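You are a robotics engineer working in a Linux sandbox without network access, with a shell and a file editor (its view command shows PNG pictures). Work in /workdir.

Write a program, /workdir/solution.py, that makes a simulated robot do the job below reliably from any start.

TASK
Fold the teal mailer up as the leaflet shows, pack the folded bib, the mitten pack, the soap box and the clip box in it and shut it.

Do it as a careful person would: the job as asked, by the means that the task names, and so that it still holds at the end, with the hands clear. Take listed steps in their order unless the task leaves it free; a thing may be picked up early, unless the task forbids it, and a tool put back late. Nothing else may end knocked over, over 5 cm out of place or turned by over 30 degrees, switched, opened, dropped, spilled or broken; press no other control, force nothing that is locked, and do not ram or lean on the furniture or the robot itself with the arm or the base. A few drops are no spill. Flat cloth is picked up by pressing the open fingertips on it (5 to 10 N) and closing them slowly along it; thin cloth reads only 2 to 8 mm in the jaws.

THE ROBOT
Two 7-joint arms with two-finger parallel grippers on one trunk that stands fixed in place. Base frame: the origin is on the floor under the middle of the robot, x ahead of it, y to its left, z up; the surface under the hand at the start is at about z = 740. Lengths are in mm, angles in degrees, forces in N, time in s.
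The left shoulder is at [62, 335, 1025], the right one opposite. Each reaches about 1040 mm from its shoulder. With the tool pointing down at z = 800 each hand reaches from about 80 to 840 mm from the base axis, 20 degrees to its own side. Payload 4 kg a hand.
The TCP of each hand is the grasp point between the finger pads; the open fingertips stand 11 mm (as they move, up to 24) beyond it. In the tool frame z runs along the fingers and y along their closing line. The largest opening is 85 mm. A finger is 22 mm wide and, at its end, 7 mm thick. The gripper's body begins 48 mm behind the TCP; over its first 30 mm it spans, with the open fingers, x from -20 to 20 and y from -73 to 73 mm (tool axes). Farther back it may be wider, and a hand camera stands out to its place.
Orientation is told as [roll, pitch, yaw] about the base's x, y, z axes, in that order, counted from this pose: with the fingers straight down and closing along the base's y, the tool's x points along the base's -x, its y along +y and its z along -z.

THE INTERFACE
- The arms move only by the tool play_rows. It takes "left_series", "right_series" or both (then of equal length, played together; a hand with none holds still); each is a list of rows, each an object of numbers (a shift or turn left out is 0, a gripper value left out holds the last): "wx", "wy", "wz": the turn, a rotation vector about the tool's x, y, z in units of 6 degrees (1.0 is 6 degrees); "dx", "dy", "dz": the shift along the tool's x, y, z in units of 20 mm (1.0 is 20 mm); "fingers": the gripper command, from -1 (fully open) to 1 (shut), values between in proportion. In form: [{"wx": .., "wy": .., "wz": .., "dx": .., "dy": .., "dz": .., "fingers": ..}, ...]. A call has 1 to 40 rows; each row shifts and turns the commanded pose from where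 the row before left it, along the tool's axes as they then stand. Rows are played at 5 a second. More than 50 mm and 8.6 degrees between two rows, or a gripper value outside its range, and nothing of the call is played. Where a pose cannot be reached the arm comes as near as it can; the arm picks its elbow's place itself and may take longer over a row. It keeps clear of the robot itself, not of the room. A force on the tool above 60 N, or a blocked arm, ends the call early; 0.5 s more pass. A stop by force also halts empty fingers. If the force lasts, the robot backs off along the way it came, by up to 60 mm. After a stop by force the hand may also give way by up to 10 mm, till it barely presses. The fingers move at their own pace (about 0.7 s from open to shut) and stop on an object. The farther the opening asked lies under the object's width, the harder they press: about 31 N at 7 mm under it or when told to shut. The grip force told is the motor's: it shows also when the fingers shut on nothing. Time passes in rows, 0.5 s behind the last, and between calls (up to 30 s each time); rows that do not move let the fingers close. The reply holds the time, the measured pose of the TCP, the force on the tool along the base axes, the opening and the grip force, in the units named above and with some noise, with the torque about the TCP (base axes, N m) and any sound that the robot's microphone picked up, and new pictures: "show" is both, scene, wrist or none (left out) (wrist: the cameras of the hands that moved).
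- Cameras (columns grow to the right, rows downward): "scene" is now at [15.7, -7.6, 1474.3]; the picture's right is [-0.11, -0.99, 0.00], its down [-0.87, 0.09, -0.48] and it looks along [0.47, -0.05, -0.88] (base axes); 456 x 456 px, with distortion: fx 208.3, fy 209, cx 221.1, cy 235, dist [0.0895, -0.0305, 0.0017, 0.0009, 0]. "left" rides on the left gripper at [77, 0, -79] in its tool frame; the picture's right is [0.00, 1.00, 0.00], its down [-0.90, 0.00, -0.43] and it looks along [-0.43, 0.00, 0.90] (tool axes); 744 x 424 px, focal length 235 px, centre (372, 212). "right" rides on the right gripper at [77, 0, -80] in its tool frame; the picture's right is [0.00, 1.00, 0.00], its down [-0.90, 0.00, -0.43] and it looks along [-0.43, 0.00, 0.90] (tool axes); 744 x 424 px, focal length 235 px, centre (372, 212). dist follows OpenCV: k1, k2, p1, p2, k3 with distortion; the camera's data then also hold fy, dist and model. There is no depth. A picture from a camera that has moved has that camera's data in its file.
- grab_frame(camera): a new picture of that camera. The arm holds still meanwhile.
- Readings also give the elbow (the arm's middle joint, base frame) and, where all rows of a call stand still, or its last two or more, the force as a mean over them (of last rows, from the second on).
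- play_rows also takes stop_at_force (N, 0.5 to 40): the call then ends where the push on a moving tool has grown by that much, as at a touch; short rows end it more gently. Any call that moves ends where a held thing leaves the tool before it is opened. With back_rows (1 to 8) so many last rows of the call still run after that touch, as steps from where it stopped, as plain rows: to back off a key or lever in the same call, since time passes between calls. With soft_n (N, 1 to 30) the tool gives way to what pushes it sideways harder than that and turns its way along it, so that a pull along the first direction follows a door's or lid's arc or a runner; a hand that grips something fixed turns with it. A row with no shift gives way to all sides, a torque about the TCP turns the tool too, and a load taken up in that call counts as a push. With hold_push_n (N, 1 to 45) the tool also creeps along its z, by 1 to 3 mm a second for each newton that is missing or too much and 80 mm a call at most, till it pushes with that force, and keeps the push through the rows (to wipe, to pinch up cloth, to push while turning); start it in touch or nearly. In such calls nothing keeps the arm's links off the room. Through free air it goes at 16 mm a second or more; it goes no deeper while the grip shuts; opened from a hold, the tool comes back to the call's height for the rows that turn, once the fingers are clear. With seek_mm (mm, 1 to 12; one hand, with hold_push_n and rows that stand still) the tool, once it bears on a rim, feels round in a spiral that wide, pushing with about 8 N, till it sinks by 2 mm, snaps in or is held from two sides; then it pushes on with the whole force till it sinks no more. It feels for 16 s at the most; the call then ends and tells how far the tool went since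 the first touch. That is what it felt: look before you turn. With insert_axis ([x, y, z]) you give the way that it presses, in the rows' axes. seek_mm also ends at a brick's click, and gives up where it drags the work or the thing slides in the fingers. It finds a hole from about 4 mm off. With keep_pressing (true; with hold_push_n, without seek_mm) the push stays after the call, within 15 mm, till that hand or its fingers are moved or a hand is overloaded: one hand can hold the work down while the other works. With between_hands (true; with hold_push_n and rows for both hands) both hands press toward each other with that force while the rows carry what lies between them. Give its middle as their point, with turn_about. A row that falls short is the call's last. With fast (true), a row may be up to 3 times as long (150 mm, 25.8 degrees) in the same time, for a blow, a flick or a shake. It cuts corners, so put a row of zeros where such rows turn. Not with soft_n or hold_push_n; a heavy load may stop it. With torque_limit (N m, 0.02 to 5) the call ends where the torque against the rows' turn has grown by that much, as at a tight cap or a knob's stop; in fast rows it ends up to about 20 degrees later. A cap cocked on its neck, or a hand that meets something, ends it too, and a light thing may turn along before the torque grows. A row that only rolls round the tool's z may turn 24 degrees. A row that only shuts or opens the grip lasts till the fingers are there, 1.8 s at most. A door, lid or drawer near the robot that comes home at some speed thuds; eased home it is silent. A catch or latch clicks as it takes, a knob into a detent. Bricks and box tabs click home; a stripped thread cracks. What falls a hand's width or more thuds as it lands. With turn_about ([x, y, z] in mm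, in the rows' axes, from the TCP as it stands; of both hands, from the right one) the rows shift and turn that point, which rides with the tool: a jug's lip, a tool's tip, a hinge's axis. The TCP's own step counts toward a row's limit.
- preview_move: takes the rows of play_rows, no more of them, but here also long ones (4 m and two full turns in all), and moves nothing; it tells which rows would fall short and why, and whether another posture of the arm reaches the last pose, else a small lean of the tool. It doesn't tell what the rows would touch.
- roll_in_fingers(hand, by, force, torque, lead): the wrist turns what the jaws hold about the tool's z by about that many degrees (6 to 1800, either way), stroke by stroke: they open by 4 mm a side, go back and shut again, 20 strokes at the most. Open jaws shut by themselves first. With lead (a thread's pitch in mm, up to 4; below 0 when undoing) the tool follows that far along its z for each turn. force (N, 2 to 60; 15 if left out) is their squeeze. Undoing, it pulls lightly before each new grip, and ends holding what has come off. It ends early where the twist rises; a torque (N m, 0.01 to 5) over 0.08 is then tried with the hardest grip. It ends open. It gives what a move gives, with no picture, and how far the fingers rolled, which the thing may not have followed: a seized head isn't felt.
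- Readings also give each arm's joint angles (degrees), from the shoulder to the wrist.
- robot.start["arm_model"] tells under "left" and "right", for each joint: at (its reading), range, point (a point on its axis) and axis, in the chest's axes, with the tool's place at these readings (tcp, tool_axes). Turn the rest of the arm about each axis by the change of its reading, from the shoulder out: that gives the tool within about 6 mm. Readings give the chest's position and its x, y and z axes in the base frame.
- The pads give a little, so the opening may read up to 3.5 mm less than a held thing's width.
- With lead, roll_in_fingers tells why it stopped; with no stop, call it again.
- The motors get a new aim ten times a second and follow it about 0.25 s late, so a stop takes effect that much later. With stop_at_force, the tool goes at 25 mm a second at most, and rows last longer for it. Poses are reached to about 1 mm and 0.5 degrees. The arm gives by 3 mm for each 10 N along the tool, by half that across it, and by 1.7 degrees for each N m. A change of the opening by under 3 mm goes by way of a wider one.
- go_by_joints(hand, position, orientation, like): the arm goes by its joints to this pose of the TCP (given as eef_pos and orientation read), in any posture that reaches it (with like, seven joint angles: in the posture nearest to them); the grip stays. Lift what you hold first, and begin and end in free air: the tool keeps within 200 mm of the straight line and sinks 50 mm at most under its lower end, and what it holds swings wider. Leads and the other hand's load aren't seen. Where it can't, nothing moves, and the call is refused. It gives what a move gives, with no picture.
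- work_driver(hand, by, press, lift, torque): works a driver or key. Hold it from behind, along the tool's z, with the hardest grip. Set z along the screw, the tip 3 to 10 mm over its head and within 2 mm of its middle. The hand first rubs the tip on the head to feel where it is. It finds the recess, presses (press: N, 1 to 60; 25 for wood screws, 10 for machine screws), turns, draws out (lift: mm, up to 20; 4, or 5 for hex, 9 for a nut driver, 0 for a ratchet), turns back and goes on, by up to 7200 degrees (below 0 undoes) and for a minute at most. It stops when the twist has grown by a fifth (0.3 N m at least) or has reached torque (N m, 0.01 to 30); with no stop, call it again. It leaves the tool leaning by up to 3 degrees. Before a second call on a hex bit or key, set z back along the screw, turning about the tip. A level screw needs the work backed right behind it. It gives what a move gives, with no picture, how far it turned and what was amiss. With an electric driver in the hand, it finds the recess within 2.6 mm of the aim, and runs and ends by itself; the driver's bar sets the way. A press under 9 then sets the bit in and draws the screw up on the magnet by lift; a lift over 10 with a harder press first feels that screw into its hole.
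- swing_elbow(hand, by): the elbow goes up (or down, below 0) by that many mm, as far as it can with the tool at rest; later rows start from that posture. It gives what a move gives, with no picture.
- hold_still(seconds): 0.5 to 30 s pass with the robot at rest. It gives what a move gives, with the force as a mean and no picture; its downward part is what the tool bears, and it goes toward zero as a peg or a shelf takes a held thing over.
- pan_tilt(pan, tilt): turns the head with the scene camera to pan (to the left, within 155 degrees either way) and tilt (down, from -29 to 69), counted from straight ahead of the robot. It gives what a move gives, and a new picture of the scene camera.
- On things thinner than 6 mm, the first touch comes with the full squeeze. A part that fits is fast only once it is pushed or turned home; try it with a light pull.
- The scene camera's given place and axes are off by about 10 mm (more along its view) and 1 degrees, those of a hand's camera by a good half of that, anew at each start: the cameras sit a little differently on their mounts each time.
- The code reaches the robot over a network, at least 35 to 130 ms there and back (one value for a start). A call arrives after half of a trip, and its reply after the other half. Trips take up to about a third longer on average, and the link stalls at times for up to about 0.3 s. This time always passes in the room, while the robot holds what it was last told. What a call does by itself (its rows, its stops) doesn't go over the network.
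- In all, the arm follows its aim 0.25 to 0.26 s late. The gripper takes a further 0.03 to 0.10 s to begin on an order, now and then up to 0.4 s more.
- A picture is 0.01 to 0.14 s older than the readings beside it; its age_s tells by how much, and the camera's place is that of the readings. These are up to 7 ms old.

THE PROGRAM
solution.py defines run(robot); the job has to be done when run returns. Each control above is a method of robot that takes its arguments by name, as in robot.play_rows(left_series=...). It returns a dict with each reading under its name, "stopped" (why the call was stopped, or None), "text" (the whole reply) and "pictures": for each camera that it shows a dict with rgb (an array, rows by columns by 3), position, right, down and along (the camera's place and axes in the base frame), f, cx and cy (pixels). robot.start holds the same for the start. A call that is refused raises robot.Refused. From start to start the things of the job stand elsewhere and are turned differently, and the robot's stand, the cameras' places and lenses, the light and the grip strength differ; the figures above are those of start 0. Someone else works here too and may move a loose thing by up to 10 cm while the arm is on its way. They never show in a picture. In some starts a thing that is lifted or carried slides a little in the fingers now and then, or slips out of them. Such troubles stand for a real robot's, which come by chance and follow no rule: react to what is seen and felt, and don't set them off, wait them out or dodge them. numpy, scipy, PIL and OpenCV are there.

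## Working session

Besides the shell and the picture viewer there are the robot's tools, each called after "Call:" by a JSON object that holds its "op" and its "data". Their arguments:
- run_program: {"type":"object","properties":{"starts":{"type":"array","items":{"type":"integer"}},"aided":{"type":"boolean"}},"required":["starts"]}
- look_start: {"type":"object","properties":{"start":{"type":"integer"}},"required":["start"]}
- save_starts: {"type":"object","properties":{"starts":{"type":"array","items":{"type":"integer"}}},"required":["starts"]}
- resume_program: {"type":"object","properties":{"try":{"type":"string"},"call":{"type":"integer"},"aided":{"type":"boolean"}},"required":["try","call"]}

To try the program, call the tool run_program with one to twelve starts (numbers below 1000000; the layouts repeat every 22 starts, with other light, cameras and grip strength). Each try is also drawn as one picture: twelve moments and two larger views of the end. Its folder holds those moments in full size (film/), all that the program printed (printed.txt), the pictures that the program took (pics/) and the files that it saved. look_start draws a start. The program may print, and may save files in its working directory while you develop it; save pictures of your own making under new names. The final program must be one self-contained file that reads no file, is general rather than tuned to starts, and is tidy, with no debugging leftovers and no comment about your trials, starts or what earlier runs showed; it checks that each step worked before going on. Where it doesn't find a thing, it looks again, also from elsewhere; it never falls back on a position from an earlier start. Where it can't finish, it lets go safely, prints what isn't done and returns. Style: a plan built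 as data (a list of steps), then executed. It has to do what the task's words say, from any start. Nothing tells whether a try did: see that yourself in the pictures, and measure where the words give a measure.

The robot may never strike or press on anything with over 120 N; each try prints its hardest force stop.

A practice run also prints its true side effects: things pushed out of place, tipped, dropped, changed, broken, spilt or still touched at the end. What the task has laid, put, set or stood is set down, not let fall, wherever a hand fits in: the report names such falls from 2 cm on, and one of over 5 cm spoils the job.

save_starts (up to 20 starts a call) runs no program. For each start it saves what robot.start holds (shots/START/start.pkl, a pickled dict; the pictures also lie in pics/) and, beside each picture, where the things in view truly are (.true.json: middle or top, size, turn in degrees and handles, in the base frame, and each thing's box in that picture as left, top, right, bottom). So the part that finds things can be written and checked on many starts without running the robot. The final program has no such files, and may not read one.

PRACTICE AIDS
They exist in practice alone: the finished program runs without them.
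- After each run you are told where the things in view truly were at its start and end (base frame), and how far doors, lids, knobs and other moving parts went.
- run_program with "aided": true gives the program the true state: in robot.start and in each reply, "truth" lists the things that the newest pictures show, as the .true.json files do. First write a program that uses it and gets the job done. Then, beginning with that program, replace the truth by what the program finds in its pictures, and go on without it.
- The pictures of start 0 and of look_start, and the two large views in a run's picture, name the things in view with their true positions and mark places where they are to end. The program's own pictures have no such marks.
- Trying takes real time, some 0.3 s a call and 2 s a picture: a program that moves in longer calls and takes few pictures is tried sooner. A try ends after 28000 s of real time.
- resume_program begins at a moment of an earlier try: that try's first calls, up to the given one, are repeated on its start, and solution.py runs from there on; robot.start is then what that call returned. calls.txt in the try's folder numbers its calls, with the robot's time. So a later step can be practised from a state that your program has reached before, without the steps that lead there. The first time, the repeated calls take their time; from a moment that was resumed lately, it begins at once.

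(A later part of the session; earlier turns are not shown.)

```bash
cd /workdir; wc -l src/*.py; cat src/f_plan.py
```

```text
  129 src/a_model.py
  303 src/b_hands.py
  334 src/c_vision.py
  158 src/d_paths.py
  813 src/e_steps.py
   49 src/f_plan.py
 1786 total
# ---------------------------------------------------------------- the plan

PLAN = [
    ('find the mailer and the goods', Job.survey),
    ('set aside goods that lie in the way', Job.clear_way),
    ('slide the blank to the table edge', Job.slide_blank),
    ('calibrate the hand cameras', Job.calibrate),
    ('crease the front and back walls', Job.crease_walls),
    ('stand the back and front walls up', Job.stand_walls),
    ('fold the left back ear in', Job.bend, 'left', 'back ear'),
    ('fold the left front ear in', Job.bend, 'left', 'front ear'),
    ('pass the front wall to the left hand', Job.hand_over, 'left'),
    ('fold the right back ear in', Job.bend, 'right', 'back ear'),
    ('fold the right front ear in', Job.bend, 'right', 'front ear'),
    ('raise the right side wall', Job.raise_side, 'right'),
    ('pass the front wall to the right hand', Job.hand_over, 'right'),
    ('raise the left side wall', Job.raise_side, 'left'),
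    ('roll the left side wall in', Job.roll_side, 'left'),
    ('pass the front wall to the left hand', Job.hand_over, 'left'),
    ('roll the right side wall in', Job.roll_side, 'right'),
    ('let go of the front wall', Job.let_go, 'left'),
    *((f'pack the {name}', Job.pack, name) for name in SLOTS),
    ('hold the front wall', Job.hold_front, 'right', 55),
    ('fold the left wing in', Job.bend, 'left', 'wing'),
    ('let go of the front wall', Job.let_go, 'right'),
    ('hold the front wall', Job.hold_front, 'left', 60),
    ('fold the right wing in', Job.bend, 'right', 'wing'),
    ('bend the tuck flap', Job.bend_tuck),
    ('slide the mailer to where the lid is in easy reach', Job.make_room_to_shut),
    ('let go of the front wall', Job.let_go, 'left'),
    ('shut the lid', Job.shut_lid),
]


def run(robot):
    job = Job(robot)
    for index, (what, step, *arguments) in enumerate(PLAN):
        try:
            step(job, *arguments)
        except (Trouble, ValueError) as trouble:
            print(f'Could not {what}: {trouble}.')
            print('Not done:', '; '.join(entry[0] for entry in PLAN[index:]))
            break
    else:
        print('The mailer is folded, packed and shut.')
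    try:
        job.clear_hands()
    except Trouble as trouble:
        print(f'Could not take the hands clear: {trouble}.')
```

```bash
cd /workdir; cat src/c_vision.py
```

```text
# ---------------------------------------------------------------- seeing

def gripper_parts(width):
    """Corner points of convex pieces that cover a hand, from its fingertips' middle along the tool's axes."""
    gap, reach = width / 2, finger_reach(width)
    ring = [(cos(a), sin(a)) for a in range(0, 360, 45)]
    parts = [[(r * c, r * s, -reach - back) for back, r in ((48, 46), (150, 54), (340, 58)) for c, s in ring],
             [(x, y, -reach - back) for x in (-58, 102) for y in (-26, 26) for back in (68, 150)]]
    for side in (1, -1):
        for half, profile in ((12, [(gap, 0), (gap + 8, 0), (gap + 9, -38), (gap, -38)]),
                              (15, [(gap + 7, -8), (gap + 33, -48), (gap + 33, -58), (gap, -52)]),
                              (21, [(gap, -40), (gap + 33, -48), (73, -95), (37, -reach - 88), (5, -reach - 78)])):
            parts.append([(x, side * y, z) for x in (-half, half) for y, z in profile])
    return [np.array(part, float) for part in parts]


class View:
    """A picture from a hand's camera. A lens holds that camera's errors: shift, turn and focal length."""

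    def __init__(self, body, hand, lenses):
        picture = body.call('grab_frame', camera=hand)['pictures'][hand]
        self.hand, self.lenses = hand, lenses
        self.position = (np.array(picture['position']) - body.origin) @ TABLE_AXES
        axes = np.column_stack([picture[key] for key in ('right', 'down', 'along')])
        self.axes = Rotation.from_matrix(TABLE_AXES.T @ axes).as_matrix()
        self.focal, self.centre = picture['f'], np.array([picture['cx'], picture['cy']]) - 0.5
        rgb = np.asarray(picture['rgb'], np.float32)
        self.hidden = self._hands_in_view(body, rgb.shape[:2])
        self.rgb = rgb / self._table_colour(rgb)
        red, green, blue = np.moveaxis(gaussian_filter(self.rgb, (0.6, 0.6, 0)), -1, 0)
        self.teal = (green + blue) / 2 - red
        self.is_teal = (self.teal > 0.17 * (green + blue) + 0.015) & (abs(green - blue) < 0.3 * green)

    def _table_colour(self, rgb):
        pixels = rgb[::4, ::4][~self.hidden[::4, ::4]]
        pale = pixels[np.ptp(pixels, axis=1) < 0.3 * pixels.max(1)]
        return np.median(pale[pale.sum(1) >= np.percentile(pale.sum(1), 60)], axis=0)

    def _hands_in_view(self, body, shape):
        mask = np.zeros(shape, np.uint8)
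        for hand in HANDS:
            tip, turn = body.pose(hand)
            for part in gripper_parts(body.width(hand))[2 if hand == self.hand else 0:]:
                points = tip + part @ turn.T
                if ((points - self.position) @ self.axes[:, 2]).max() > 20:
                    pixels = np.clip(self.project(points), -3e4, 3e4).astype(np.int32)
                    cv2.fillConvexPoly(mask, cv2.convexHull(pixels), 1)
        return cv2.dilate(mask, np.ones((15, 15), np.uint8)) > 0

    def camera(self, lens=None):
        lens = self.lenses[self.hand] if lens is None else lens
        return (self.position + self.axes @ lens[:3],
                self.axes @ Rotation.from_rotvec(lens[3:6], degrees=True).as_matrix(),
                self.focal * (1 + lens[6] / 100))

    def project(self, points, lens=None):
        position, axes, focal = self.camera(lens)
        local = (points - position) @ axes
        return self.centre + focal * local[..., :2] / np.maximum(local[..., 2:], 4)

    def rays(self, pixels):
        position, axes, focal = self.camera()
        return position, np.c_[(pixels - self.centre) / focal, np.ones(len(pixels))] @ axes.T

    def sample(self, image, pixels, outside=0.0, order=1):
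        return map_coordinates(image, [pixels[..., 1], pixels[..., 0]], output=np.float32, order=order, cval=outside)

    def shows(self, pixels):
        return self.sample(self.hidden, pixels, outside=1, order=0) == 0

    def from_above(self, points):
        """The colours at a grid of points, and where they are seen."""
        pixels = self.project(points).astype(np.float32)
        return cv2.remap(self.rgb.astype(np.float32), pixels, None, cv2.INTER_LINEAR), self.shows(pixels)


class Card:
    """The mailer as the cameras see it: slabs with teal faces and folds, and brown cut edges."""

    def __init__(self):
        self.planes, self.brown, rims = {}, {}, []
        for index, (name, panel) in enumerate(PANELS.items()):
            creases = [p for p in PANELS.values() if p.parent == name] + [panel] * bool(panel.parent)
            planes, brown = [(0, 0, 1, CARD), (0, 0, -1, 0)], [False, False]
            for start, end in zip(panel.outline, np.roll(panel.outline, -1, axis=0)):
                length = np.linalg.norm(end - start)
                along = (end - start) / length
                planes.append((along[1], -along[0], 0, along[1] * start[0] - along[0] * start[1]))
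                brown.append(not any(abs((np.array([start, end]) - p.hinge[:2]) @ p.axis[1::-1]).max() < 0.1
                                     for p in creases))
                count = int(np.ceil(length / 4))
                rims += [(index, *(start + along * length * (k + 0.5) / count), z, *along, 0)
                         for k in range(count) for z in (0, CARD)]
            self.planes[name], self.brown[name] = np.array(planes, float), np.array(brown)
        rims = np.array(rims)
        self.panel, self.points, self.tangents = rims[:, 0].astype(int), rims[:, 1:4], rims[:, 4:]

    def rim(self, place, angles, chosen, ahead=0):
        """Chosen points on the panels' rims, in the table frame."""
        turns, shifts = map(np.array, zip(*folded(angles).values()))
        panel, flat = self.panel[chosen], self.points[chosen] + ahead * self.tangents[chosen]
        return laid(place, np.einsum('nij,nj->ni', turns[panel], flat) + shifts[panel])

    def hit(self, place, angles, start, rays):
        """How deep each ray first meets the card, and whether it is teal there."""
        start, rays = seen_from(place, start), rays @ rotation((0, 0, 1), place[2])
        depth, teal = np.full(len(rays), np.inf), np.zeros(len(rays), bool)
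        for name, (turn, shift) in folded(angles).items():
            normals = self.planes[name][:, :3] @ turn.T
            rate = rays @ normals.T + 1e-12
            cross = (self.planes[name][:, 3] - normals @ (start - shift)) / rate
            entries = np.where(rate < 0, cross, -np.inf)
            entry = entries.max(1)
            nearer = (entry < np.where(rate > 0, cross, np.inf).min(1)) & (entry > 0) & (entry < depth)
            depth[nearer], teal[nearer] = entry[nearer], ~self.brown[name][entries[nearer].argmax(1)]
        return depth, teal

    def borders(self, view, place, angles, names=PANELS):
        """The rim points at which the view should show teal ending: their indices, pixels and outward normals."""
        chosen = np.flatnonzero(np.isin(self.panel, [list(PANELS).index(name) for name in names]))
        points = self.rim(place, angles, chosen)
        pixels = view.project(points)
        along = view.project(self.rim(place, angles, chosen, ahead=1)) - pixels
        scale = np.linalg.norm(along, axis=1)
        position, axes, focal = view.camera()
        depth = (points - position) @ axes[:, 2]
        keep = view.shows(pixels) & (depth > 30) & (scale * depth / focal > 0.3)
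        chosen, pixels, depth = chosen[keep], pixels[keep], depth[keep]
        normals = along[keep, ::-1] * [1, -1] / scale[keep, None]
        (near_a, teal_a), (near_b, teal_b) = (self.hit(place, angles, *view.rays(pixels + side * normals))
                                              for side in (-0.5, 0.5))
        keep = (teal_a != teal_b) & (abs(np.minimum(near_a, near_b) - depth) < 6)
        return chosen[keep], pixels[keep], (normals * np.where(teal_a, 1, -1)[:, None])[keep]

    @staticmethod
    def _drop(view, pixels, normals, offsets):
        """How much the teal falls off outward, at these offsets along the normals."""
        line = pixels[:, None] + normals[:, None] * offsets[None, :, None]
        inner, outer = line - normals[:, None], line + normals[:, None]
        return (view.sample(view.teal, inner) - view.sample(view.teal, outer)) * view.shows(inner) * view.shows(outer)

    def _match(self, view, place, angles, reach):
        chosen, pixels, normals = self.borders(view, place, angles)
        offsets = np.arange(-reach - 1, reach + 1.01, 0.25)
        drop = self._drop(view, pixels, normals, offsets)
        best = (drop * (1 - 0.5 * (offsets / (reach + 1)) ** 2)).argmax(1)
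        peak = drop[np.arange(len(best)), best]
        weights = np.clip(drop - 0.6 * peak[:, None], 1e-9, None) * (abs(offsets - offsets[best, None]) < 2)
        offset = weights @ offsets / weights.sum(1)
        good = (peak > 0.035) & (abs(offset) < reach)
        return chosen[good], (pixels + normals * offset[:, None])[good], normals[good]

    def support(self, views, place, angles, names=PANELS):
        """For each border point that the views should show, from 0 to 1 how clearly they do."""
        drops = [self._drop(view, *self.borders(view, place, angles, names)[1:], np.array([-0.7, 0, 0.7])).max(1)
                 for view in views]
        return np.clip(np.concatenate(drops) / 0.07, 0, 1)

    def scan(self, views, place, angles, name, low, high):
        """The angle of one crease, between two bounds, that suits the views best; near its guess if none does."""
        names = [name]
        for child, panel in PANELS.items():
            if panel.parent in names:
                names.append(child)
        trials = sweep(low, high, 1.5 if len(names) == 1 else 0.7)
        scores = [(self.support(views, place, {**angles, name: a}, names) - 0.3).sum() for a in trials]
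        return float(trials[np.argmax(gaussian_filter(scores, 0.7) - 0.1 * abs(trials - angles[name]))])

    def fit(self, views, place, angles, free=(), lenses=None, reaches=(6, 3, 2)):
        """Refines the place and the free crease angles; with lenses, the cameras' errors as well."""
        hands = sorted({view.hand for view in views}) if lenses else []
        start = np.r_[place, [angles.get(name, 0) for name in free], np.zeros(7 * len(hands))]
        spread = np.r_[100, 100, 33, [10] * len(free), [4, 4, 5, 0.6, 0.6, 0.6, 0.5] * len(hands)]

        def unpack(x):
            return (x[:3], {**angles, **dict(zip(free, x[3:]))},
                    dict(zip(hands, x[3 + len(free):].reshape(-1, 7))))

        def misses(x, scale):
            """Pixel misses, with the large ones played down, and the pull toward the starting values."""
            place, angles, lens = unpack(x)
            pixels = np.concatenate([
                ((view.project(self.rim(place, angles, chosen), lens.get(view.hand)) - found) * normals).sum(1)
                for view, (chosen, found, normals) in zip(views, matches)])
            return np.r_[np.sign(pixels) * scale * np.sqrt(np.log1p((pixels / scale) ** 2)), (x - start) / spread]

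        x = np.concatenate([start[:3 + len(free)]] + [lenses[hand] for hand in hands])
        for reach in reaches:
            matches = [self._match(view, *unpack(x)[:2], reach) for view in views]
            x = least_squares(misses, x, args=(reach / 4,), x_scale=spread, max_nfev=12).x
            if lenses:
                lenses.update(unpack(x)[2])
        return unpack(x)[:2]

    def search(self, views, guess, angles, shift, swing):
        """The rough place, within a shift and a swing of the guess, at which the card covers the teal in view."""
        floor = grid(np.arange(-290, 291, 20.0), np.arange(-190, 391, 20.0), 0).reshape(-1, 3)
        probes = []
        for view in views:
            start = view.camera()[0]
            rays = laid(guess, floor) - start
            depth, _ = self.hit(guess, angles, start, rays)
            covered = np.isfinite(depth)
            near = cv2.dilate(covered.reshape(30, 30).astype(np.uint8), np.ones((5, 5), np.uint8)).ravel() > 0
            points = seen_from(guess, start + rays * np.where(covered, depth, 1)[:, None])
            vote = gaussian_filter(np.where(view.hidden, 0, 2.0 * view.is_teal - 1), 2)
            probes.append((view, vote, points[near], np.where(covered, 1.0, -1.0)[near]))
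        best = np.array(guess, float)
        for step, turn in ((16, 8), (4, 2)):
            shifts = grid(sweep(-shift, shift, step), sweep(-shift, shift, step), 0).reshape(-1, 3)
            trials = []
            for angle in best[2] + sweep(-swing, swing, turn):
                scores = sum(view.sample(vote, view.project(laid((*best[:2], angle), points) + shifts[:, None]))
                             @ signs for view, vote, points, signs in probes)
                trials.append((scores.max(), *(best[:2] + shifts[scores.argmax(), :2]), angle))
            best, shift, swing = np.array(max(trials)[1:]), step, turn
        return np.r_[best[:2], wrap(best[2])]


def teal_middle(views):
    """The middle of the largest patch of teal on the table, or None."""
    points = grid(np.arange(-700, 700, 5.0), np.arange(150, 1000, 5.0), CARD)
    votes = 0
    for view in views:
        pixels = view.project(points)
        votes = votes + (2 * view.sample(view.is_teal, pixels, order=0) - 1) * view.shows(pixels)
    count, labels, stats, _ = cv2.connectedComponentsWithStats((votes > 0).astype(np.uint8))
    if count < 2 or stats[1:, cv2.CC_STAT_AREA].max() * 25 < 30000:
        return None
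    return points[labels == 1 + stats[1:, cv2.CC_STAT_AREA].argmax()].mean(0)


def table_edge(views, place):
    """The table's near edge by the mailer, as a place on it whose v points into the table, or None."""
    best = (0, None)
    for angle in np.arange(-50, 50.1, 1.0):
        depths = np.arange(-330, 0, 2.0)
        points = laid((*place[:2], angle), grid(np.arange(-330, 331, 10.0), depths, 0))
        rises, counts = 0, 0
        for view in views:
            rgb, seen = view.from_above(points)
            seen &= view.sample(view.is_teal, view.project(points), order=0) == 0
            light = np.log(rgb.mean(-1) + 0.03)
            usable = seen[4:] & seen[:-4] & (rgb[4:].min(-1) > 0.6)
            rises = rises + (np.clip(light[4:] - light[:-4], -0.1, 0.35) * usable).sum(1)
            counts = counts + seen[4:].sum(1)
        scores = gaussian_filter(rises / (counts + 20), 1.5)
        if scores.max() > best[0]:
            best = (scores.max(), np.r_[laid((*place[:2], angle), [0, depths[2 + scores.argmax()], 0])[:2], angle])
    return best[1] if best[0] > 0.06 else None


def lettering(logs, pitch):
    """From 0 to 1, where small marks are both bluer and darker than the white around them."""
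    red, _, blue = np.moveaxis(gaussian_filter(logs, (2 / pitch, 2 / pitch, 0)), -1, 0)
    bluer, darker = white_tophat(blue - red, int(24 / pitch)) / 0.03, black_tophat(red, int(24 / pitch)) / 0.04
    return gaussian_filter(np.minimum(bluer, 1) * np.minimum(darker, 1) * (abs(blue - red) < 0.25), 3 / pitch)


def likeness(rgb, good, pitch):
    """Two maps: how much each colour stands out as the top of this good, and how well it tells it from others."""
    logs = np.log(gaussian_filter(rgb, (0.7, 0.7, 0)) + 0.02)
    tint = logs[..., ::2] - logs[..., 1:2]

    def near(colour):
        return np.exp(-((tint - colour) ** 2).sum(-1) / (2 * (0.06 + 0.15 * np.linalg.norm(colour)) ** 2))

    light = logs.max(-1)
    if not any(good.colour):
        return 3 * np.maximum(light, -0.7), lettering(logs, pitch) * np.clip(2 + 2.5 * light, 0, 1)
    own = near(good.colour)
    body = np.maximum(own, near(BAND_COLOUR)) if good.banded else own
    return body * np.clip(1.3 + light, 0, 1.3), own


def good_score(maps, good, trials):
    """How well the top of a good fits maps from likeness() at trial places, given in the maps' own mm."""
    stands_out, own, seen, pitch, eye = maps
    half = np.array([good.length, good.width]) / 2
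    turns = np.stack([[cos(trials[:, 2]), sin(trials[:, 2])], [-sin(trials[:, 2]), cos(trials[:, 2])]])

    def at(image, points, below=0):
        spots = np.einsum('pi,ijn->npj', points, turns) + trials[:, None, :2]
        cells = (spots + (eye[:2] - spots) * below / (eye[2] + below)) / pitch
        return map_coordinates(image, [cells[..., 1], cells[..., 0]], output=np.float32, order=1, mode='nearest')

    spread, gap, steps, visible = np.linspace(-0.85, 0.85, 9), 1 + 1.2 * pitch, [], 1
    for normal in np.array([(1, 0), (-1, 0), (0, 1), (0, -1)]):
        side = (normal + spread[:, None] * normal[::-1]) * half
        inside = at(stands_out, side - gap * normal)
        steps.append(np.max([np.tanh(inside - at(stands_out, side + gap * normal, below)).mean(1) * weight
                             for below, weight in ((0, 1), (good.height, 0.8))], axis=0))
        visible = visible * at(seen, side + gap * normal).min(1)
    us, vs = ((0.7, 0.85), (0.2, 0.7)) if good.banded else ((0.2, 0.55), (0.2, 0.45))
    inside = np.array([(a * u, b * v) for u, v, a, b in product(us, vs, (-1, 1), (-1, 1))]) * half
    return (np.mean(steps, axis=0) + np.min(steps, axis=0)) / 2 * at(own, inside).mean(1) * visible


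def find_good(views, name, frame, reach, floor=0.0):
    """The best place of a good within reach (u, v) of the middle of a frame, and a score of how well it fits."""
    good, best = GOODS[name], (None, 0)
    pitch = 1.0 if max(reach) < 150 else 2.0
    corner = -50.0 - np.array(reach)
    us, vs = (np.arange(0, 2 * side + 100, pitch) for side in reach)
    for view in views:
        rgb, seen = view.from_above(laid(frame, grid(corner[0] + us, corner[1] + vs, floor + good.height)))
        eye = seen_from(frame, view.camera()[0]) - [*corner, floor + good.height]
        maps = (*likeness(rgb, good, pitch), seen.astype(np.float32), pitch, eye)
        mark = gaussian_filter(maps[1] * seen, (26 if good.banded else 14) / pitch)
        peaks = np.argwhere((mark == cv2.dilate(mark, np.ones((15, 15)))) & seen & (mark > 0.2 * mark.max()))
        for row, column in sorted(peaks, key=lambda cell: -mark[tuple(cell)])[:4 if any(good.colour) else 16]:
            offsets = sweep(-18, 18, 3)
            trials = np.stack(np.meshgrid(us[column] + offsets, vs[row] + offsets, np.arange(0, 180, 7.5)),
                              -1).reshape(-1, 3)
            start = trials[good_score(maps, good, trials).argmax()]
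            tuned = minimize(lambda x: -good_score(maps, good, x[None])[0], start, method='Nelder-Mead',
                             options=dict(initial_simplex=start + 2 * np.eye(4, 3), xatol=0.1, maxfev=80))
            spot = tuned.x[:2] + corner
            if -tuned.fun > best[1] and (abs(spot) <= reach).all():
                best = (np.r_[laid(frame, [*spot, 0])[:2], tuned.x[2] + frame[2]], -tuned.fun)
    return best


def bare_table(views, points):
    """Which points of a grid on the table top any view shows as bare table."""
    bare = False
    for view in views:
        rgb, seen = view.from_above(points)
        light = gaussian_filter(np.log(rgb.mean(-1) + 0.03), 0.7)
        bare = bare | (seen & (rgb.min(-1) > 0.65) & (np.ptp(rgb, axis=-1) < 0.12)
                       & (np.hypot(*np.gradient(light)) < 0.04))
    return bare
```

```bash
cd /workdir; sed -n 1,330p src/e_steps.py
```

```text
# ---------------------------------------------------------------- the steps

WORK_V = 510
SURVEY = [(230, 400, 400, 270), (230, 600, 380, 270)]
SURVEY_AGAIN = [(520, 200, 380, 240), (420, 480, 380, 240), (130, 640, 330, 200)]
LOOKOUTS = [(170, -40, 380, 270), (190, -90, 350, 215, 10)]
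CALIBRATION = [(30, 40, 250, 180, 20), (130, 190, 300, 90, 10), (120, -60, 230, 270)]
OVERHEAD = (0, -70, 300, 270)
FROM_BEHIND = [(130, 170, 270, 90, 10), (170, 130, 260, 120)]
PARKED = To(np.array([310, 0, 290]), upright(180))
PIN_TILTS = (15, 10, 0, -10, -20)
CREASING_POSES = [('left', on_back_wall(PIN_TILTS[-1])), ('right', under_front_edge(0))]
STANDING_POSES = [('left', ON_SIDE_FLAP), ('right', OFF_FRONT_WALL)]
FOLDING_POSES = list(product(HANDS, (push_wing(-25, {}), push_back_ear(-40, {'back': 90}), in_tray(9, 3))))
SHUTTING_POSES = [('right', leading_lid(0)), ('right', pinching_lid(72, 118)), ('left', ON_SIDE_WALL)]
FINGER_ROOM = [np.array([(-u, near), (u, near), (u, far), (-u, far)])
               for u, near, far in ((275, -70, 10), (205, 0, 140))]
SIDE_PANELS = ('outer', 'top', 'inner', 'front ear', 'back ear')
SPRUNG_SIDE = (52, 40, 70)
LANE = 270
CELL = 4.0
TABLE_GRID = grid(np.arange(-840, 840, CELL), np.arange(100, 1000, CELL), 0)
GLIMPSED, SEEN = 0.005, 0.21

# How a good goes in: the jaws close across it (0) or along it (90), with the hand at one of some leans and the
# fingertips so high on it. It is set down at a spot, so far over the floor as the fingers need to clear the goods
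# beside it, and pushed on to its place, where the gripper would not fit.
Slot = namedtuple('Slot', 'jaws leans grip_z spot gap place')
SLOTS = {
    'folded bib': Slot(0, (10, 20), 6.5, (-26, 2), 0, (-59, 2)),
    'mitten pack': Slot(0, (10, 20), 6.5, (26, 2), 0, (60, 2)),
    'soap box': Slot(90, (18,), 8, (2, 27), 13.5, (2, 27)),
    'clip box': Slot(90, (0, 10), 8, (2, -20), 12, (2, -20)),
}
Grasp = namedtuple('Grasp', 'hand jaws lean span to')
ANY_GRASP = (0, 90), (0, 12, -12, 24, -24, 36, -36)


def outline_of(name):
    return np.array([(-1, -1), (1, -1), (1, 1), (-1, 1)]) * GOODS[name][:2] / 2


def corners(name, place):
    return laid(place, np.c_[outline_of(name), np.zeros(4)])


def under_flaps(name, place):
    """Whether a good at this place in the mailer lies where a wing or the tuck flap comes down."""
    us, vs, _ = corners(name, place).T
    return abs(us).max() > 85 or vs.min() < -50


def agree(place, known):
    return np.hypot(*(place - known)[:2]) < 14 and abs(wrap(place[2] - known[2], 180)) < 10


def covered(shapes):
    """The cells of the table under some convex outlines, each at its place."""
    cells = np.zeros(TABLE_GRID.shape[:2], np.uint8)
    for place, outline in shapes:
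        points = laid(place, np.c_[outline, np.zeros(len(outline))]) - TABLE_GRID[0, 0]
        cv2.fillConvexPoly(cells, np.round(points[:, :2] / CELL).astype(np.int32), 1)
    return cells > 0


def distance_to(cells):
    return cv2.distanceTransform((~cells).astype(np.uint8), cv2.DIST_L2, 5) * CELL


def hand_cloud(width):
    shares = np.linspace(0, 1, 9)[:, None, None, None]
    return np.concatenate([(part[:, None] * shares + part * (1 - shares)).reshape(-1, 3)
                           for part in gripper_parts(width)])


class Job:
    """What is known of the scene, and the steps that work on it."""

    def __init__(self, robot):
        self.body, self.card = Body(robot), Card()
        self.lenses = {hand: np.zeros(7) for hand in HANDS}
        self.place, self.angles, self.locked = np.zeros(3), {}, set()
        self.edge = self.station = self.stand = self.home = self.bare = self.room = None
        self.goods, self.grips, self.carrier = {}, {}, None

    # ------------------------------------------------------------ looking

    def tool(self, hand, place=None):
        return Tool(self.body, hand, self.place if place is None else place, mirrored=hand == 'left')

    @property
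    def headroom(self):
        return max(150, on_card('tuck', {'back': self.angles.get('back', 0)}, [0, 298, 0])[2] + 50)

    @property
    def bench(self):
        """The frame that the hands keep their ways in: the mailer's, or the station's while the blank lies flat."""
        return self.place if self.angles else self.station

    def view(self, hand, spot=None):
        if spot:
            self.tool(hand, (*self.place[:2], self.bench[2])).fly(camera_at(*spot), self.headroom)
        return View(self.body, hand, self.lenses)

    def park(self, hand):
        tool = self.tool(hand, self.bench)
        if np.linalg.norm(self.body.pose(hand)[0] - tool.above(PARKED, self.headroom)[0]) > 80:
            tool.fly(PARKED, self.headroom)

    def survey_views(self, spots):
        for spot in spots:
            for hand in HANDS:
                self.tool(hand, (0, 0, 0)).fly(camera_at(*spot), max(230, self.headroom))
            yield from (self.view(hand) for hand in HANDS)

    def fitted(self, views, place, expected):
        """Takes over the mailer's place and angles from the views, if they bear them out."""
        angles = {**self.angles, **expected}
        free = [name for name in PANELS if name in angles and name not in self.locked]
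        for name in free:
            if name in expected:
                low = min(self.angles.get(name, 0), angles[name] - 20) - 10
                angles[name] = self.card.scan(views, place, angles, name, low, angles[name] + 30)
            elif name in ('back', 'lid'):
                angles[name] = self.card.scan(views, place, angles, name, angles[name] - 20, angles[name] + 20)
        place, angles = self.card.fit(views, place, angles, free)
        support = self.card.support(views, place, angles)
        if len(support) < 60 or support.mean() < 0.6:
            return False
        self.place, self.angles = place, angles
        return True

    def inspect(self, hand, expected=None, spots=LOOKOUTS):
        """Looks at the mailer for its place and angles; `expected` has guesses for creases that were just bent."""
        views, expected = [], expected or {}
        for spot in spots:
            views.append(self.view(hand, spot))
            if self.fitted(views, self.place, expected):
                return
            guess = self.card.search(views, self.place, {**self.angles, **expected}, 112, 32)
            if self.fitted(views, guess, expected):
                return
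        raise Trouble('the mailer is not to be made out')

    def find_blank(self, views):
        middle = teal_middle(views)
        if middle is None:
            return False
        guesses = [self.card.search(views, np.r_[laid((*middle[:2], angle), [0, -70, 0])[:2], angle], {}, 32, 16)
                   for angle in range(0, 360, 30)]
        place = max(guesses, key=lambda guess: self.card.support(views, guess, {}).mean())
        self.place, _ = self.card.fit(views, place, {}, lenses=self.lenses, reaches=(8, 4, 2))
        self.edge = table_edge(views, self.place)
        return self.edge is not None and self.card.support(views, self.place, {}).mean() > 0.75

    def view_of(self, place):
        """A view that shows a place on the table clear of the nearer hand's fingers."""
        hand = HANDS[int(place[0] > 0)]
        u, v, _ = -self.body.stretch(hand, To([*place[:2], 0], upright(0)))
        tool = Tool(self.body, hand, (*place[:2], np.degrees(np.arctan2(v, u))))
        tool.fly(camera_at(110, 0, 380, 0), max(230, self.headroom))
        return self.view(hand)

    def find_goods(self, views, names):
        """Notes where these goods lie, with one more view of any that barely shows; tells whether all were found."""
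        table = np.r_[laid(self.edge, [0, 290, 0])[:2], self.edge[2]], (560, 268)
        for name in names:
            place, score = find_good(views, name, *table)
            if GLIMPSED < score < SEEN:
                views.append(self.view_of(place))
                place, score = find_good(views[-1:], name, *table)
            if score < SEEN:
                return False
            self.goods[name] = place
        return True

    def survey(self):
        views = []
        for spots in (SURVEY, SURVEY_AGAIN):
            views += self.survey_views(spots)
            if self.find_blank(views) and self.find_goods(views, GOODS):
                self.bare = self.table_top(views)
                return
        raise Trouble('the mailer, the table edge or one of the goods is not to be found')

    def table_top(self, views):
        """The cells of the mailer's table that hold nothing but the mailer and the goods."""
        ours = covered([(self.place, panel.outline) for panel in PANELS.values()]
                       + [(place, outline_of(name)) for name, place in self.goods.items()])
        top = bare_table(views, TABLE_GRID) | (distance_to(ours) < 24)
        top &= seen_from(self.edge, TABLE_GRID)[..., 1] > 0
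        labels = cv2.connectedComponents(cv2.medianBlur(top.astype(np.uint8), 3), connectivity=4)[1]
        return labels == np.median(labels[ours & top])

    def calibrate(self):
        """Finds the hand cameras' errors from views of the flat blank from all sides."""
        self.inspect('right')
        views = []
        for hand in HANDS:
            self.park(other(hand))
            views += [self.view(hand, spot) for spot in LOOKOUTS[:1] + CALIBRATION]
        self.park('right')
        for _ in range(3):
            self.place, _ = self.card.fit(views, self.place, {}, lenses=self.lenses, reaches=(10, 6, 3, 2, 1.5))
            if self.card.support(views, self.place, {}).mean() > 0.85:
                return
        raise Trouble('the views of the blank do not agree')

    # ------------------------------------------------------------ bringing the blank to the table edge

    def by_edge(self, u, depth):
        """The place at this u that lies square to the table's edge and so far in from it."""
        along = (u - laid(self.edge, [0, depth, 0])[0]) / cos(self.edge[2])
        return np.r_[laid(self.edge, [along, depth, 0])[:2], self.edge[2]]

    def along_edge(self, depth, u):
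        """Places at this depth all along the table's edge, the nearest to this u first."""
        return [self.by_edge(step, depth) for step in sorted(range(-400, 401, 20), key=lambda step: abs(step - u))]

    def strain(self, place, poses):
        """By how much the worst of some poses of the hands lies outside the arms' easy range."""
        stretches = [self.tool(hand, place).stretch(to) for hand, to in poses]
        return max(0, max(stretches) - LONGEST_REACH, SHORTEST_REACH - min(stretches))

    def easiest(self, places, poses):
        return sorted(places, key=lambda place: self.strain(place, poses))

    def facing_if_need_be(self, place, poses):
        """This place, or one that faces the robot from near the table's edge if the poses are easier there."""
        return self.easiest([place, *(spot * [1, 1, 0] for spot in self.along_edge(88, place[0]))], poses)[0]

    def choose_places(self):
        """Places for creasing the walls, for standing them up and for the rest, with the fewest goods in the way.

        At a table that the robot faces they are straight ahead. At a turned one they are where both hands reach."""
        def places_for(station):
            depth = max(60, WORK_V + seen_from(self.edge, [0, 0, 0])[1])
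            stands = [self.by_edge(station[0], depth), *self.along_edge(50, station[0])]
            stand = self.easiest(stands, STANDING_POSES)[0]
            return station, stand, self.facing_if_need_be(stand, FOLDING_POSES)

        stations = self.easiest(self.along_edge(83, 0) + self.along_edge(50, self.place[0]), CREASING_POSES)[:5]
        return min(map(places_for, stations), key=lambda places: len(self.in_the_way(self.room_left(*places))))

    def room_left(self, station, stand, home):
        """For each cell of the table, how far it is from all that the blank and the fingers will sweep."""
        swing = wrap(self.place[2] - station[2])
        stops = [station + [*(self.place - station)[:2], swing], station + [0, 0, swing], station, stand, home]
        return distance_to(covered([(place, panel.outline) for first, last in zip(stops, stops[1:])
                                    for place in np.linspace(first, last, 16) for panel in PANELS.values()]
                                   + list(product((stand, home), FINGER_ROOM))))

    def in_the_way(self, room):
        return [name for name, place in self.goods.items() if (room[covered([(place, outline_of(name))])] < 10).any()]

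    def clear_way(self):
        """Picks the places to work at, and sets goods aside that the work there would touch."""
        self.station, self.stand, self.home = self.choose_places()
        self.room = self.room_left(self.station, self.stand, self.home)
        for _ in range(8):
            names = self.in_the_way(self.room)
            if not names:
                return
            self.set_aside(names[0])
        raise Trouble('goods are still in the way')

    def slide_blank(self):
        """Shifts and turns the blank, stroke by stroke, till its front wall overhangs the table's edge."""
        for _ in range(26):
            swing, shift = wrap(self.station[2] - self.place[2]), (self.station - self.place)[:2]
            off = abs(seen_from(self.station, [*self.place[:2], 0])[:2]) / [12, 5]
            if off.max() > (1 if abs(swing) < 3 else 4):
                self.stroke(0, np.r_[shift * min(1, 140 / np.linalg.norm(shift)), 0])
            elif abs(swing) >= 3:
                self.stroke(-132 * np.sign(swing), np.r_[0, 0, swing / np.ceil(abs(swing) / 24)])
            else:
                return
        raise Trouble('the blank does not come to the table edge')

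    def stroke(self, u, change):
        """Drags the blank under the open fingertips, set down at this u. They slip, so they go farther than it."""
        first, last = (laid(place, [u, 0, CARD]) for place in (self.place, self.place + change))
        hand = HANDS[int(first[0] + last[0] > 0)]
        bearing = 270 + self.station[2]
        if u:
            easy = 165 if hand == 'right' else 15
            bearing = easy + wrap(self.place[2] + change[2] / 2 - easy, 180)
        slip = (last - first) * (0.19 + 1.5 / np.linalg.norm(last - first))
        start = To(first - slip, upright(bearing - 0.75 * change[2]), 85)
        self.park(other(hand))
        tool = Tool(self.body, hand)
        tool.fly(start, self.headroom)
        if not self.come_down(tool, start):
            raise Trouble('the fingertips meet neither the blank nor the table')
        self.body.origin[2] += (tool.tip[2] - CARD) / 2
        tool.press(10)
        tool.press(10, To([*(last + slip)[:2], tool.tip[2]], upright(bearing + 0.75 * change[2]), pace=6), WAIT, WAIT)
        tool.rise(230)
        self.place = self.place + change
        self.inspect(hand, spots=[None, *LOOKOUTS])

    @staticmethod
    def come_down(tool, spot):
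        """Comes down on a spot; tells whether the fingertips have met anything there."""
        tool.go(moved(spot, 0, 0, 14))
        return tool.touch(moved(spot, 0, 0, -10).tip, 6)

    def pin(self, hand, spot, force):
        """Leaves a hand pressing down on a spot of the mailer."""
        for _ in range(3):
            tool = self.tool(hand)
            tool.fly(moved(spot, 60, 0, 0), self.headroom)
            tool.go(moved(spot, 0, 0, 50))
            if self.come_down(tool, spot):
                tool.press(force, keep=True)
                return
            self.inspect(hand)
        raise Trouble('the fingertips do not meet the mailer')

    def unpin(self, hand):
        tool = self.tool(hand)
        tool.go(To(tool.tip + [0, 0, 15], pace=5))
        tool.drift(tool.tip + [60, 0, 75])

    # ------------------------------------------------------------ folding

    def crease_walls(self):
        """With the back wall pinned, tips the base up by the front wall; lays it down again with that wall upright."""
        tilt = min(PIN_TILTS, key=lambda tilt: self.strain(self.station, [('left', on_back_wall(tilt))]))
        top, slack = 85 + tilt, 0.46 * (85 + tilt)
```

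```bash
cd /workdir; sed -n 560,720p src/e_steps.py; cat dev/dryslip.py
```

```text
        views = []
        for spots in (SURVEY, SURVEY_AGAIN):
            views += self.survey_views(spots)
            if self.find_goods(views, [name]):
                return
        raise Trouble(f'the {name} is not to be found')

    def retire(self, hand):
        """Brings a hand back beside the mailer, if it is down behind it."""
        tip, turn = self.body.pose(hand)
        if self.tool(hand, self.bench).tip[1] > 40 and tip[2] < 200:
            self.body.go(hand, map(To, self.lane_to(hand, [*tip[:2], max(tip[2], 80)], turn)[::-1]))

    def holds(self, grasp):
        return abs(self.body.width(grasp.hand) - grasp.span) < 6

    def pick(self, name, hands, all_jaws, leans):
        """Lifts a good and brings it beside the mailer. Gives the grasp, or None if no such grasp is to be had."""
        slack = 0
        for _ in range(8):
            grasp = self.grasp(name, hands, all_jaws, leans)
            if grasp is None:
                return None
            self.park(other(grasp.hand))
            self.retire(grasp.hand)
            tool, (tip, turn, _, _) = Tool(self.body, grasp.hand), grasp.to
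            lane = self.lane_to(grasp.hand, tip - 80 * turn[:, 2], turn)
            u, v, _ = self.tool(grasp.hand).tip
            tool.fly(To(lane[0], turn, 85), 150 if u > 200 and v < 40 else self.headroom)
            tool.go(*map(To, lane))
            known = self.goods[name]
            place, score = find_good([self.view(grasp.hand)], name, known, (125, 125))
            there = score > SEEN / 2 and agree(place, known)
            if not there and score < SEEN:
                self.look_for(name)
                continue
            self.goods[name] = place
            if not there:
                continue
            grasp = self.grasp_at(name, *grasp[:3], np.degrees(np.arctan2(turn[1, 0], turn[0, 0])))
            tool.go(moved(grasp.to, *-30 * turn[:, 2])._replace(width=min(85, grasp.to.width + slack)))
            if tool.go(To(grasp.to.tip, pace=5), stop_at_force=6):
                slack += 8
            else:
                tool.grip(grasp.span)
            self.carrier = grasp.hand
            tool.go(To(tool.tip - 45 * turn[:, 2], pace=10))
            if self.holds(grasp):
                tool.go(*(To(point, pace=20) for point in self.lane_to(grasp.hand, tool.tip, turn)[1::-1]))
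            if self.holds(grasp):
                return grasp
            self.carrier = None
        raise Trouble(f'the {name} is not to be picked up')

    def set_down(self, tool, tip):
        tool.go(To(tip, pace=5), WAIT, stop_at_force=4)
        tool.go(To(width=min(85, tool.width + 9)), WAIT, WAIT, WAIT, To(tool.tip + [0, 0, 25], pace=8))
        self.carrier = None

    def free_spot(self, hand, name):
        """The best spot for setting a good aside on this hand's side of the mailer, or None."""
        side = 1 if hand == 'right' else -1
        free = np.minimum(self.room, distance_to(~self.bare))
        for good, place in self.goods.items():
            if good != name:
                free = np.minimum(free, np.linalg.norm(TABLE_GRID[..., :2] - place[:2], axis=-1) - 55)
        points = seen_from(self.home, TABLE_GRID)
        away = np.linalg.norm(points - [side * 340, 70, 0], axis=-1)
        stretch = np.linalg.norm(TABLE_GRID + self.body.stretch(hand, To(np.zeros(3), upright(0))), axis=-1)
        usable = (free > 40) & (away < 300) & (side * points[..., 0] > 170) & (stretch > 320) & (stretch < 670)
        return TABLE_GRID[usable][np.argmax((np.minimum(free, 62) - 0.04 * away)[usable])] if usable.any() else None

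    def set_aside(self, name):
        """Puts a good down at a free spot, turned so that it is easy to pack from there."""
        spots = {hand: spot for hand in HANDS if (spot := self.free_spot(hand, name)) is not None}
        grasp = self.pick(name, spots, *ANY_GRASP)
        if grasp is None:
            raise Trouble(f'the {name} is out of reach, or there is no room to set it aside')
        tool, spot = Tool(self.body, grasp.hand), spots[grasp.hand]
        bearing = 90 if grasp.jaws != SLOTS[name].jaws else 180 * (grasp.hand == 'right')
        if not self.body.reaches(grasp.hand, [spot + [0, 0, 50], spot], lean(bearing, grasp.lean, bearing), grasp.span):
            bearing += 180
        tool.go(*self.body.glide(grasp.hand, spot + [0, 0, 50], lean(bearing, grasp.lean, bearing)))
        if self.holds(grasp):
            self.set_down(tool, spot + [0, 0, grasp.to.tip[2]])
            self.goods[name] = np.r_[spot[:2], bearing - grasp.jaws]
        else:
            self.carrier = None
            self.look_for(name)

    def drag(self, tool, top, end):
        """Comes down on a good's top and drags it along."""
        tool.go(moved(top, 0, 0, 60)._replace(pace=30))
        if self.come_down(tool, top):
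            tool.press(5, WAIT, WAIT, To([*end.tip[:2], tool.tip[2]], end.turn, pace=3), WAIT, WAIT)

    def drag_clear(self, name):
        """Drags a good away from the mailer's side for as long as the jaws do not fit round it there."""
        for _ in range(6):
            u, v, _ = seen_from(self.place, [*self.goods[name][:2], 0])
            if abs(u) > 200 or abs(v) > 50 or self.grasp(name, HANDS, *ANY_GRASP):
                return
            hand = HANDS[int(u > 0)]
            top = To(np.array([max(123, abs(u) - 10), v, GOODS[name].height + 3]), lean(0, 20, 0), 0)
            self.park(other(hand))
            self.tool(hand).fly(moved(top, 60, 0, 0), self.headroom)
            self.drag(self.tool(hand), top, moved(top, 60, 0, 0))
            self.unpin(hand)
            self.look_for(name)

    def in_mailer(self, hand, name):
        """Looks into the mailer for a good; gives its place in the mailer's frame, or None."""
        view = self.view(hand, OVERHEAD)
        self.fitted([view], self.place, {})
        place, score = find_good([view], name, self.place, (95, 60), CARD)
        if score < SEEN:
            return None
        self.goods[name] = place
        return np.r_[seen_from(self.place, [*place[:2], 0])[:2], place[2] - self.place[2]]

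    def pack(self, name):
        slot = SLOTS[name]
        for _ in range(7):
            grasp = self.pick(name, HANDS, [slot.jaws], slot.leans)
            if grasp is None:
                self.drag_clear(name)
                self.set_aside(name)
                continue
            hand, tool = grasp.hand, Tool(self.body, grasp.hand)
            beside = Tool(self.body, hand, self.place).put(To([*seen_from(self.place, tool.tip)[:2], 100],
                                                              lean(270, grasp.lean, 270)))
            tool.go(*self.body.glide(hand, beside.tip, beside.turn))
            if self.holds(grasp):
                if not self.fitted([self.view(hand)], self.place, {}):
                    self.inspect(other(hand))
                    self.park(other(hand))
                tool = Tool(self.body, hand, self.place)
                tool.go(To([slot.spot[0], min(slot.spot[1], 0), 90], lean(270, grasp.lean, 270), pace=35),
                        To([*slot.spot, 84]), WAIT, To([*slot.spot, 52], pace=16))
            if self.holds(grasp):
                self.set_down(tool, [*slot.spot, CARD + grasp.to.tip[2] + slot.gap])
                tool.go(To([slot.spot[0], -10, 110]))
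            self.carrier = None
            place = self.in_mailer(hand, name)
            if place is not None:
                break
            self.look_for(name)
        else:
            raise Trouble(f'the {name} does not get into the mailer')
        if slot.spot != slot.place or under_flaps(name, place):
            self.arrange(name, place)
        for hand in HANDS:
            self.park(hand)

    def arrange(self, name, place):
        """Brings a good in the mailer to its place, while the other hand holds the mailer down."""
        slot = SLOTS[name]
        side, hand = np.sign(slot.place[0] - slot.spot[0]), HANDS[slot.place[0] > 0]
        self.park(hand)
        self.pin(other(hand), ON_SIDE_WALL, 10)
        for attempt in range(7):
"""kinematic dry run: python dev/dry.py LAYOUT"""
exec(open('/workdir/dev/replay.py').read())
LAY=int(sys.argv[1]); st=pickle.load(open(f'/workdir/shots/{LAY}/start.pkl','rb')); st.setdefault('arm_model',ARM_MODEL)
class Mock:
    class Refused(Exception): pass
    def __init__(s):
        s.start=st; s.r={k:v for k,v in st.items() if k!='pictures'}; s.r['text']=''
        s.arms={h:Arm(st['arm_model'][h],np.array(st['chest position'])) for h in HANDS}
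        s.q={h:np.array(st[h+'_joint angles'],float) for h in HANDS}; s.notes=[]; s.low=[]
        s.p={h:(np.array(st[h+'_eef_pos'],float),Rotation.from_euler('xyz',st[h+'_orientation'],degrees=True).as_matrix()@TOOL_AT_REST) for h in HANDS}
    def track(s,h,p,R):
        a=s.arms[h]; q=s.q[h]
        for _ in range(25):
            e,J=a._miss(q,p,R)
            if abs(e).max()<3e-4: break
            free=np.ones(7)
            for _ in range(3):
                Jf=J*free; d=np.degrees(Jf.T@np.linalg.solve(Jf@Jf.T+1e-3*np.eye(6),e))
                free=free*~(((q+d)>a.range[:,1])|((q+d)<a.range[:,0]))
            q=np.clip(q+d*min(1,15/max(abs(d).max(),1e-9)),*a.range.T)
        s.q[h]=q; s.p[h]=(p,R); d=np.linalg.norm(p-WRIST*R[:,2]-a.shoulder)
        lim=[f'j{i+1}={q[i]:.0f}' for i in range(7) if min(q[i]-a.range[i,0],a.range[i,1]-q[i])<3]
        err=np.linalg.norm(e[:3])*300+np.degrees(np.linalg.norm(e[3:]))
        if err>12: s.notes.append((h,round(d),round(err),tuple(lim),((p-[0,0,740])@TABLE_AXES).round().tolist()))
        s.r[h+'_eef_pos']=p.tolist(); s.r[h+'_orientation']=Rotation.from_matrix(R@TOOL_AT_REST).as_euler('xyz',degrees=True).tolist(); s.r[h+'_joint angles']=q.tolist()
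        w=[s.p[k][0]-np.outer([0,100,200,300],s.p[k][1][:,2]) for k in HANDS]; gap=np.linalg.norm(w[0][:,None]-w[1],axis=-1).min()
        if gap<105: s.notes.append(('GAP',round(gap)))
    def play_rows(s,**k):
        for h in HANDS:
            for row in k.get(h+'_series',[]):
                p,R=s.p[h]; g=lambda *n:np.array([row.get(x,0) for x in n])
                s.track(h,p+R@g('dx','dy','dz')*20,R@Rotation.from_rotvec(g('wx','wy','wz')*6,degrees=True).as_matrix())
                if 'fingers' in row: s.r[h+'_width']=(1-row['fingers'])*42.5
                p,R=s.p[h]; w=s.r[h+'_width']; tip=p+R[:,2]*finger_reach(w); parts=gripper_parts(w)
                fing=np.array([(x,y,0) for x in(-11,11) for y in(-w/2-7,w/2+7)])
                lo=[(tip+q@R.T)[:,2].min()-job.body.origin[2] for q in [fing]+parts[:2]+[np.vstack([parts[i] for i in(3,4,6,7)])]]
                if (lo[0]<4.5 or min(lo[1:])<8) and 'hold_push_n' not in k: s.low.append(np.round(lo,1).tolist())
        s.flush('rows'); return dict(s.r)
    def go_by_joints(s,hand,position,orientation,like):
        s.q[hand]=np.array(like); s.track(hand,np.array(position),Rotation.from_euler('xyz',orientation,degrees=True).as_matrix()@TOOL_AT_REST); s.flush('jump'); return dict(s.r)
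    def hold_still(s,seconds): return dict(s.r)
    def flush(s,what):
        if s.notes:
            fr=[f.name for f in traceback.extract_stack()[:-2] if f.name not in('go','call','<module>','jump')]
            print('   ',what,'/'.join(fr[-3:]),len(s.notes),max(s.notes,key=lambda n:n[1]))
        if 0: print('    LOW','/'.join([f.name for f in traceback.extract_stack()[:-2] if f.name not in('go','call','<module>','jump')][-2:]),len(s.low),np.min(s.low,0))
        s.notes=[]; s.low=[]
robot=Mock(); job=Job(robot); T=truth(LAY)
job.place=tplace(T['teal mailer']); job.goods={n:tplace(T[n]) if n in T else np.array([693,205,130.]) for n in GOODS}
job.edge=np.array([264,402.3,-45]) if LAY==3 else np.array([job.place[0],float(sys.argv[2]),0])
e=seen_from(job.edge,TABLE_GRID); job.bare=(e[...,1]>0)&(e[...,1]<560)&(e[...,0]>(-375 if LAY==3 else -520))&(e[...,0]<600)&~((abs(e[...,0])<200)&(e[...,1]>440))
if LAY==3: job.bare=pickle.load(open('/workdir/dev/bare3.pkl','rb'))
View=lambda *a:None
def fitted(s,views,place,expected): s.angles={**s.angles,**expected}; return True
Job.fitted=fitted; Job.holds=lambda s,g:True
Card.fit=lambda s,v,p,a,*x,**k:(p,a); Card.support=lambda *a:np.ones(99)
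def touch(s,tip,force): s.go(To(s.tip+(np.asarray(tip)-s.tip)*0.6)); return True
Tool.touch=touch
def grip(s,width=0):
    s.go(To(width=width)); return 9 if traceback.extract_stack()[-2].name=='seat_tabs' else width or 3
Tool.grip=grip
st_=Job.seat_tabs; Job.seat_tabs=staticmethod(lambda t:st_(t) or True)

rng=np.random.default_rng(int(sys.argv[3])); TRUE=dict(job.goods); CUR={}
def find_good(views,name,frame,reach,floor=0):
    fr=[f.name for f in traceback.extract_stack()]
    if floor:
        if not CUR.get('in'): return None,0
        sl=SLOTS[name]; spot=sl.place if 'arrange' in fr else sl.spot
        return np.r_[laid(job.place,[*spot,0])[:2],job.place[2]+90-sl.jaws],1
    if (abs(seen_from(frame,[*TRUE[name][:2],0])[:2])>reach).any(): return None,0
    return TRUE[name],1
_pick=Job.pick
def pick(s,name,*a): CUR.update(name=name); CUR['in']=False; return _pick(s,name,*a)
Job.pick=pick
_grip=Tool.grip
def grip2(s,width=0): CUR['held']=True; return _grip(s,width)
Tool.grip=grip2
def drop(hand,noise):
    tip,turn=job.body.pose(hand); TRUE[CUR['name']]=np.r_[tip[:2],np.degrees(np.arctan2(turn[1,0],turn[0,0]))-CUR['jaws']]+noise*rng.normal(0,[8,8,8])
def holds(s,g):
    CUR['jaws']=g.jaws; fr=traceback.extract_stack()[-2]
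    if CUR['held'] and rng.random()<0.16:
        CUR['held']=False; drop(g.hand,1); n=CUR['name']; u,v,_=seen_from(s.place,[*TRUE[n][:2],0])
        if s.locked and abs(u)<100:
            u=(1 if g.hand=='right' else -1)*(107+np.ptp(corners(n,TRUE[n]-s.place)[:,0])/2+max(0,rng.uniform(-30,120))); v=-u*np.sign(u)/10
            TRUE[n][:2]=laid(s.place,[u,v,0])[:2]
        print('  slip',n,fr.name,round(u),round(v),'edge',round(seen_from(s.edge,[*TRUE[n][:2],0])[1]))
    return CUR['held']
Job.holds=holds
_sd=Job.set_down
def sd(s,tool,tip):
    _sd(s,tool,tip); drop(tool.hand,0); CUR['in']=traceback.extract_stack()[-2].name=='pack'
Job.set_down=sd
_dr=Job.drag
def dr(s,tool,top,end): _dr(s,tool,top,end); TRUE[CUR['name']]=TRUE[CUR['name']]+np.r_[(tool.axes@[12,0,0])[:2],0]
Job.drag=dr
for i,(what,step,*a) in list(enumerate(PLAN))[1:22]:
    try: step(job,*a)
    except Trouble as e: print(i,'TROUBLE',e); break
```

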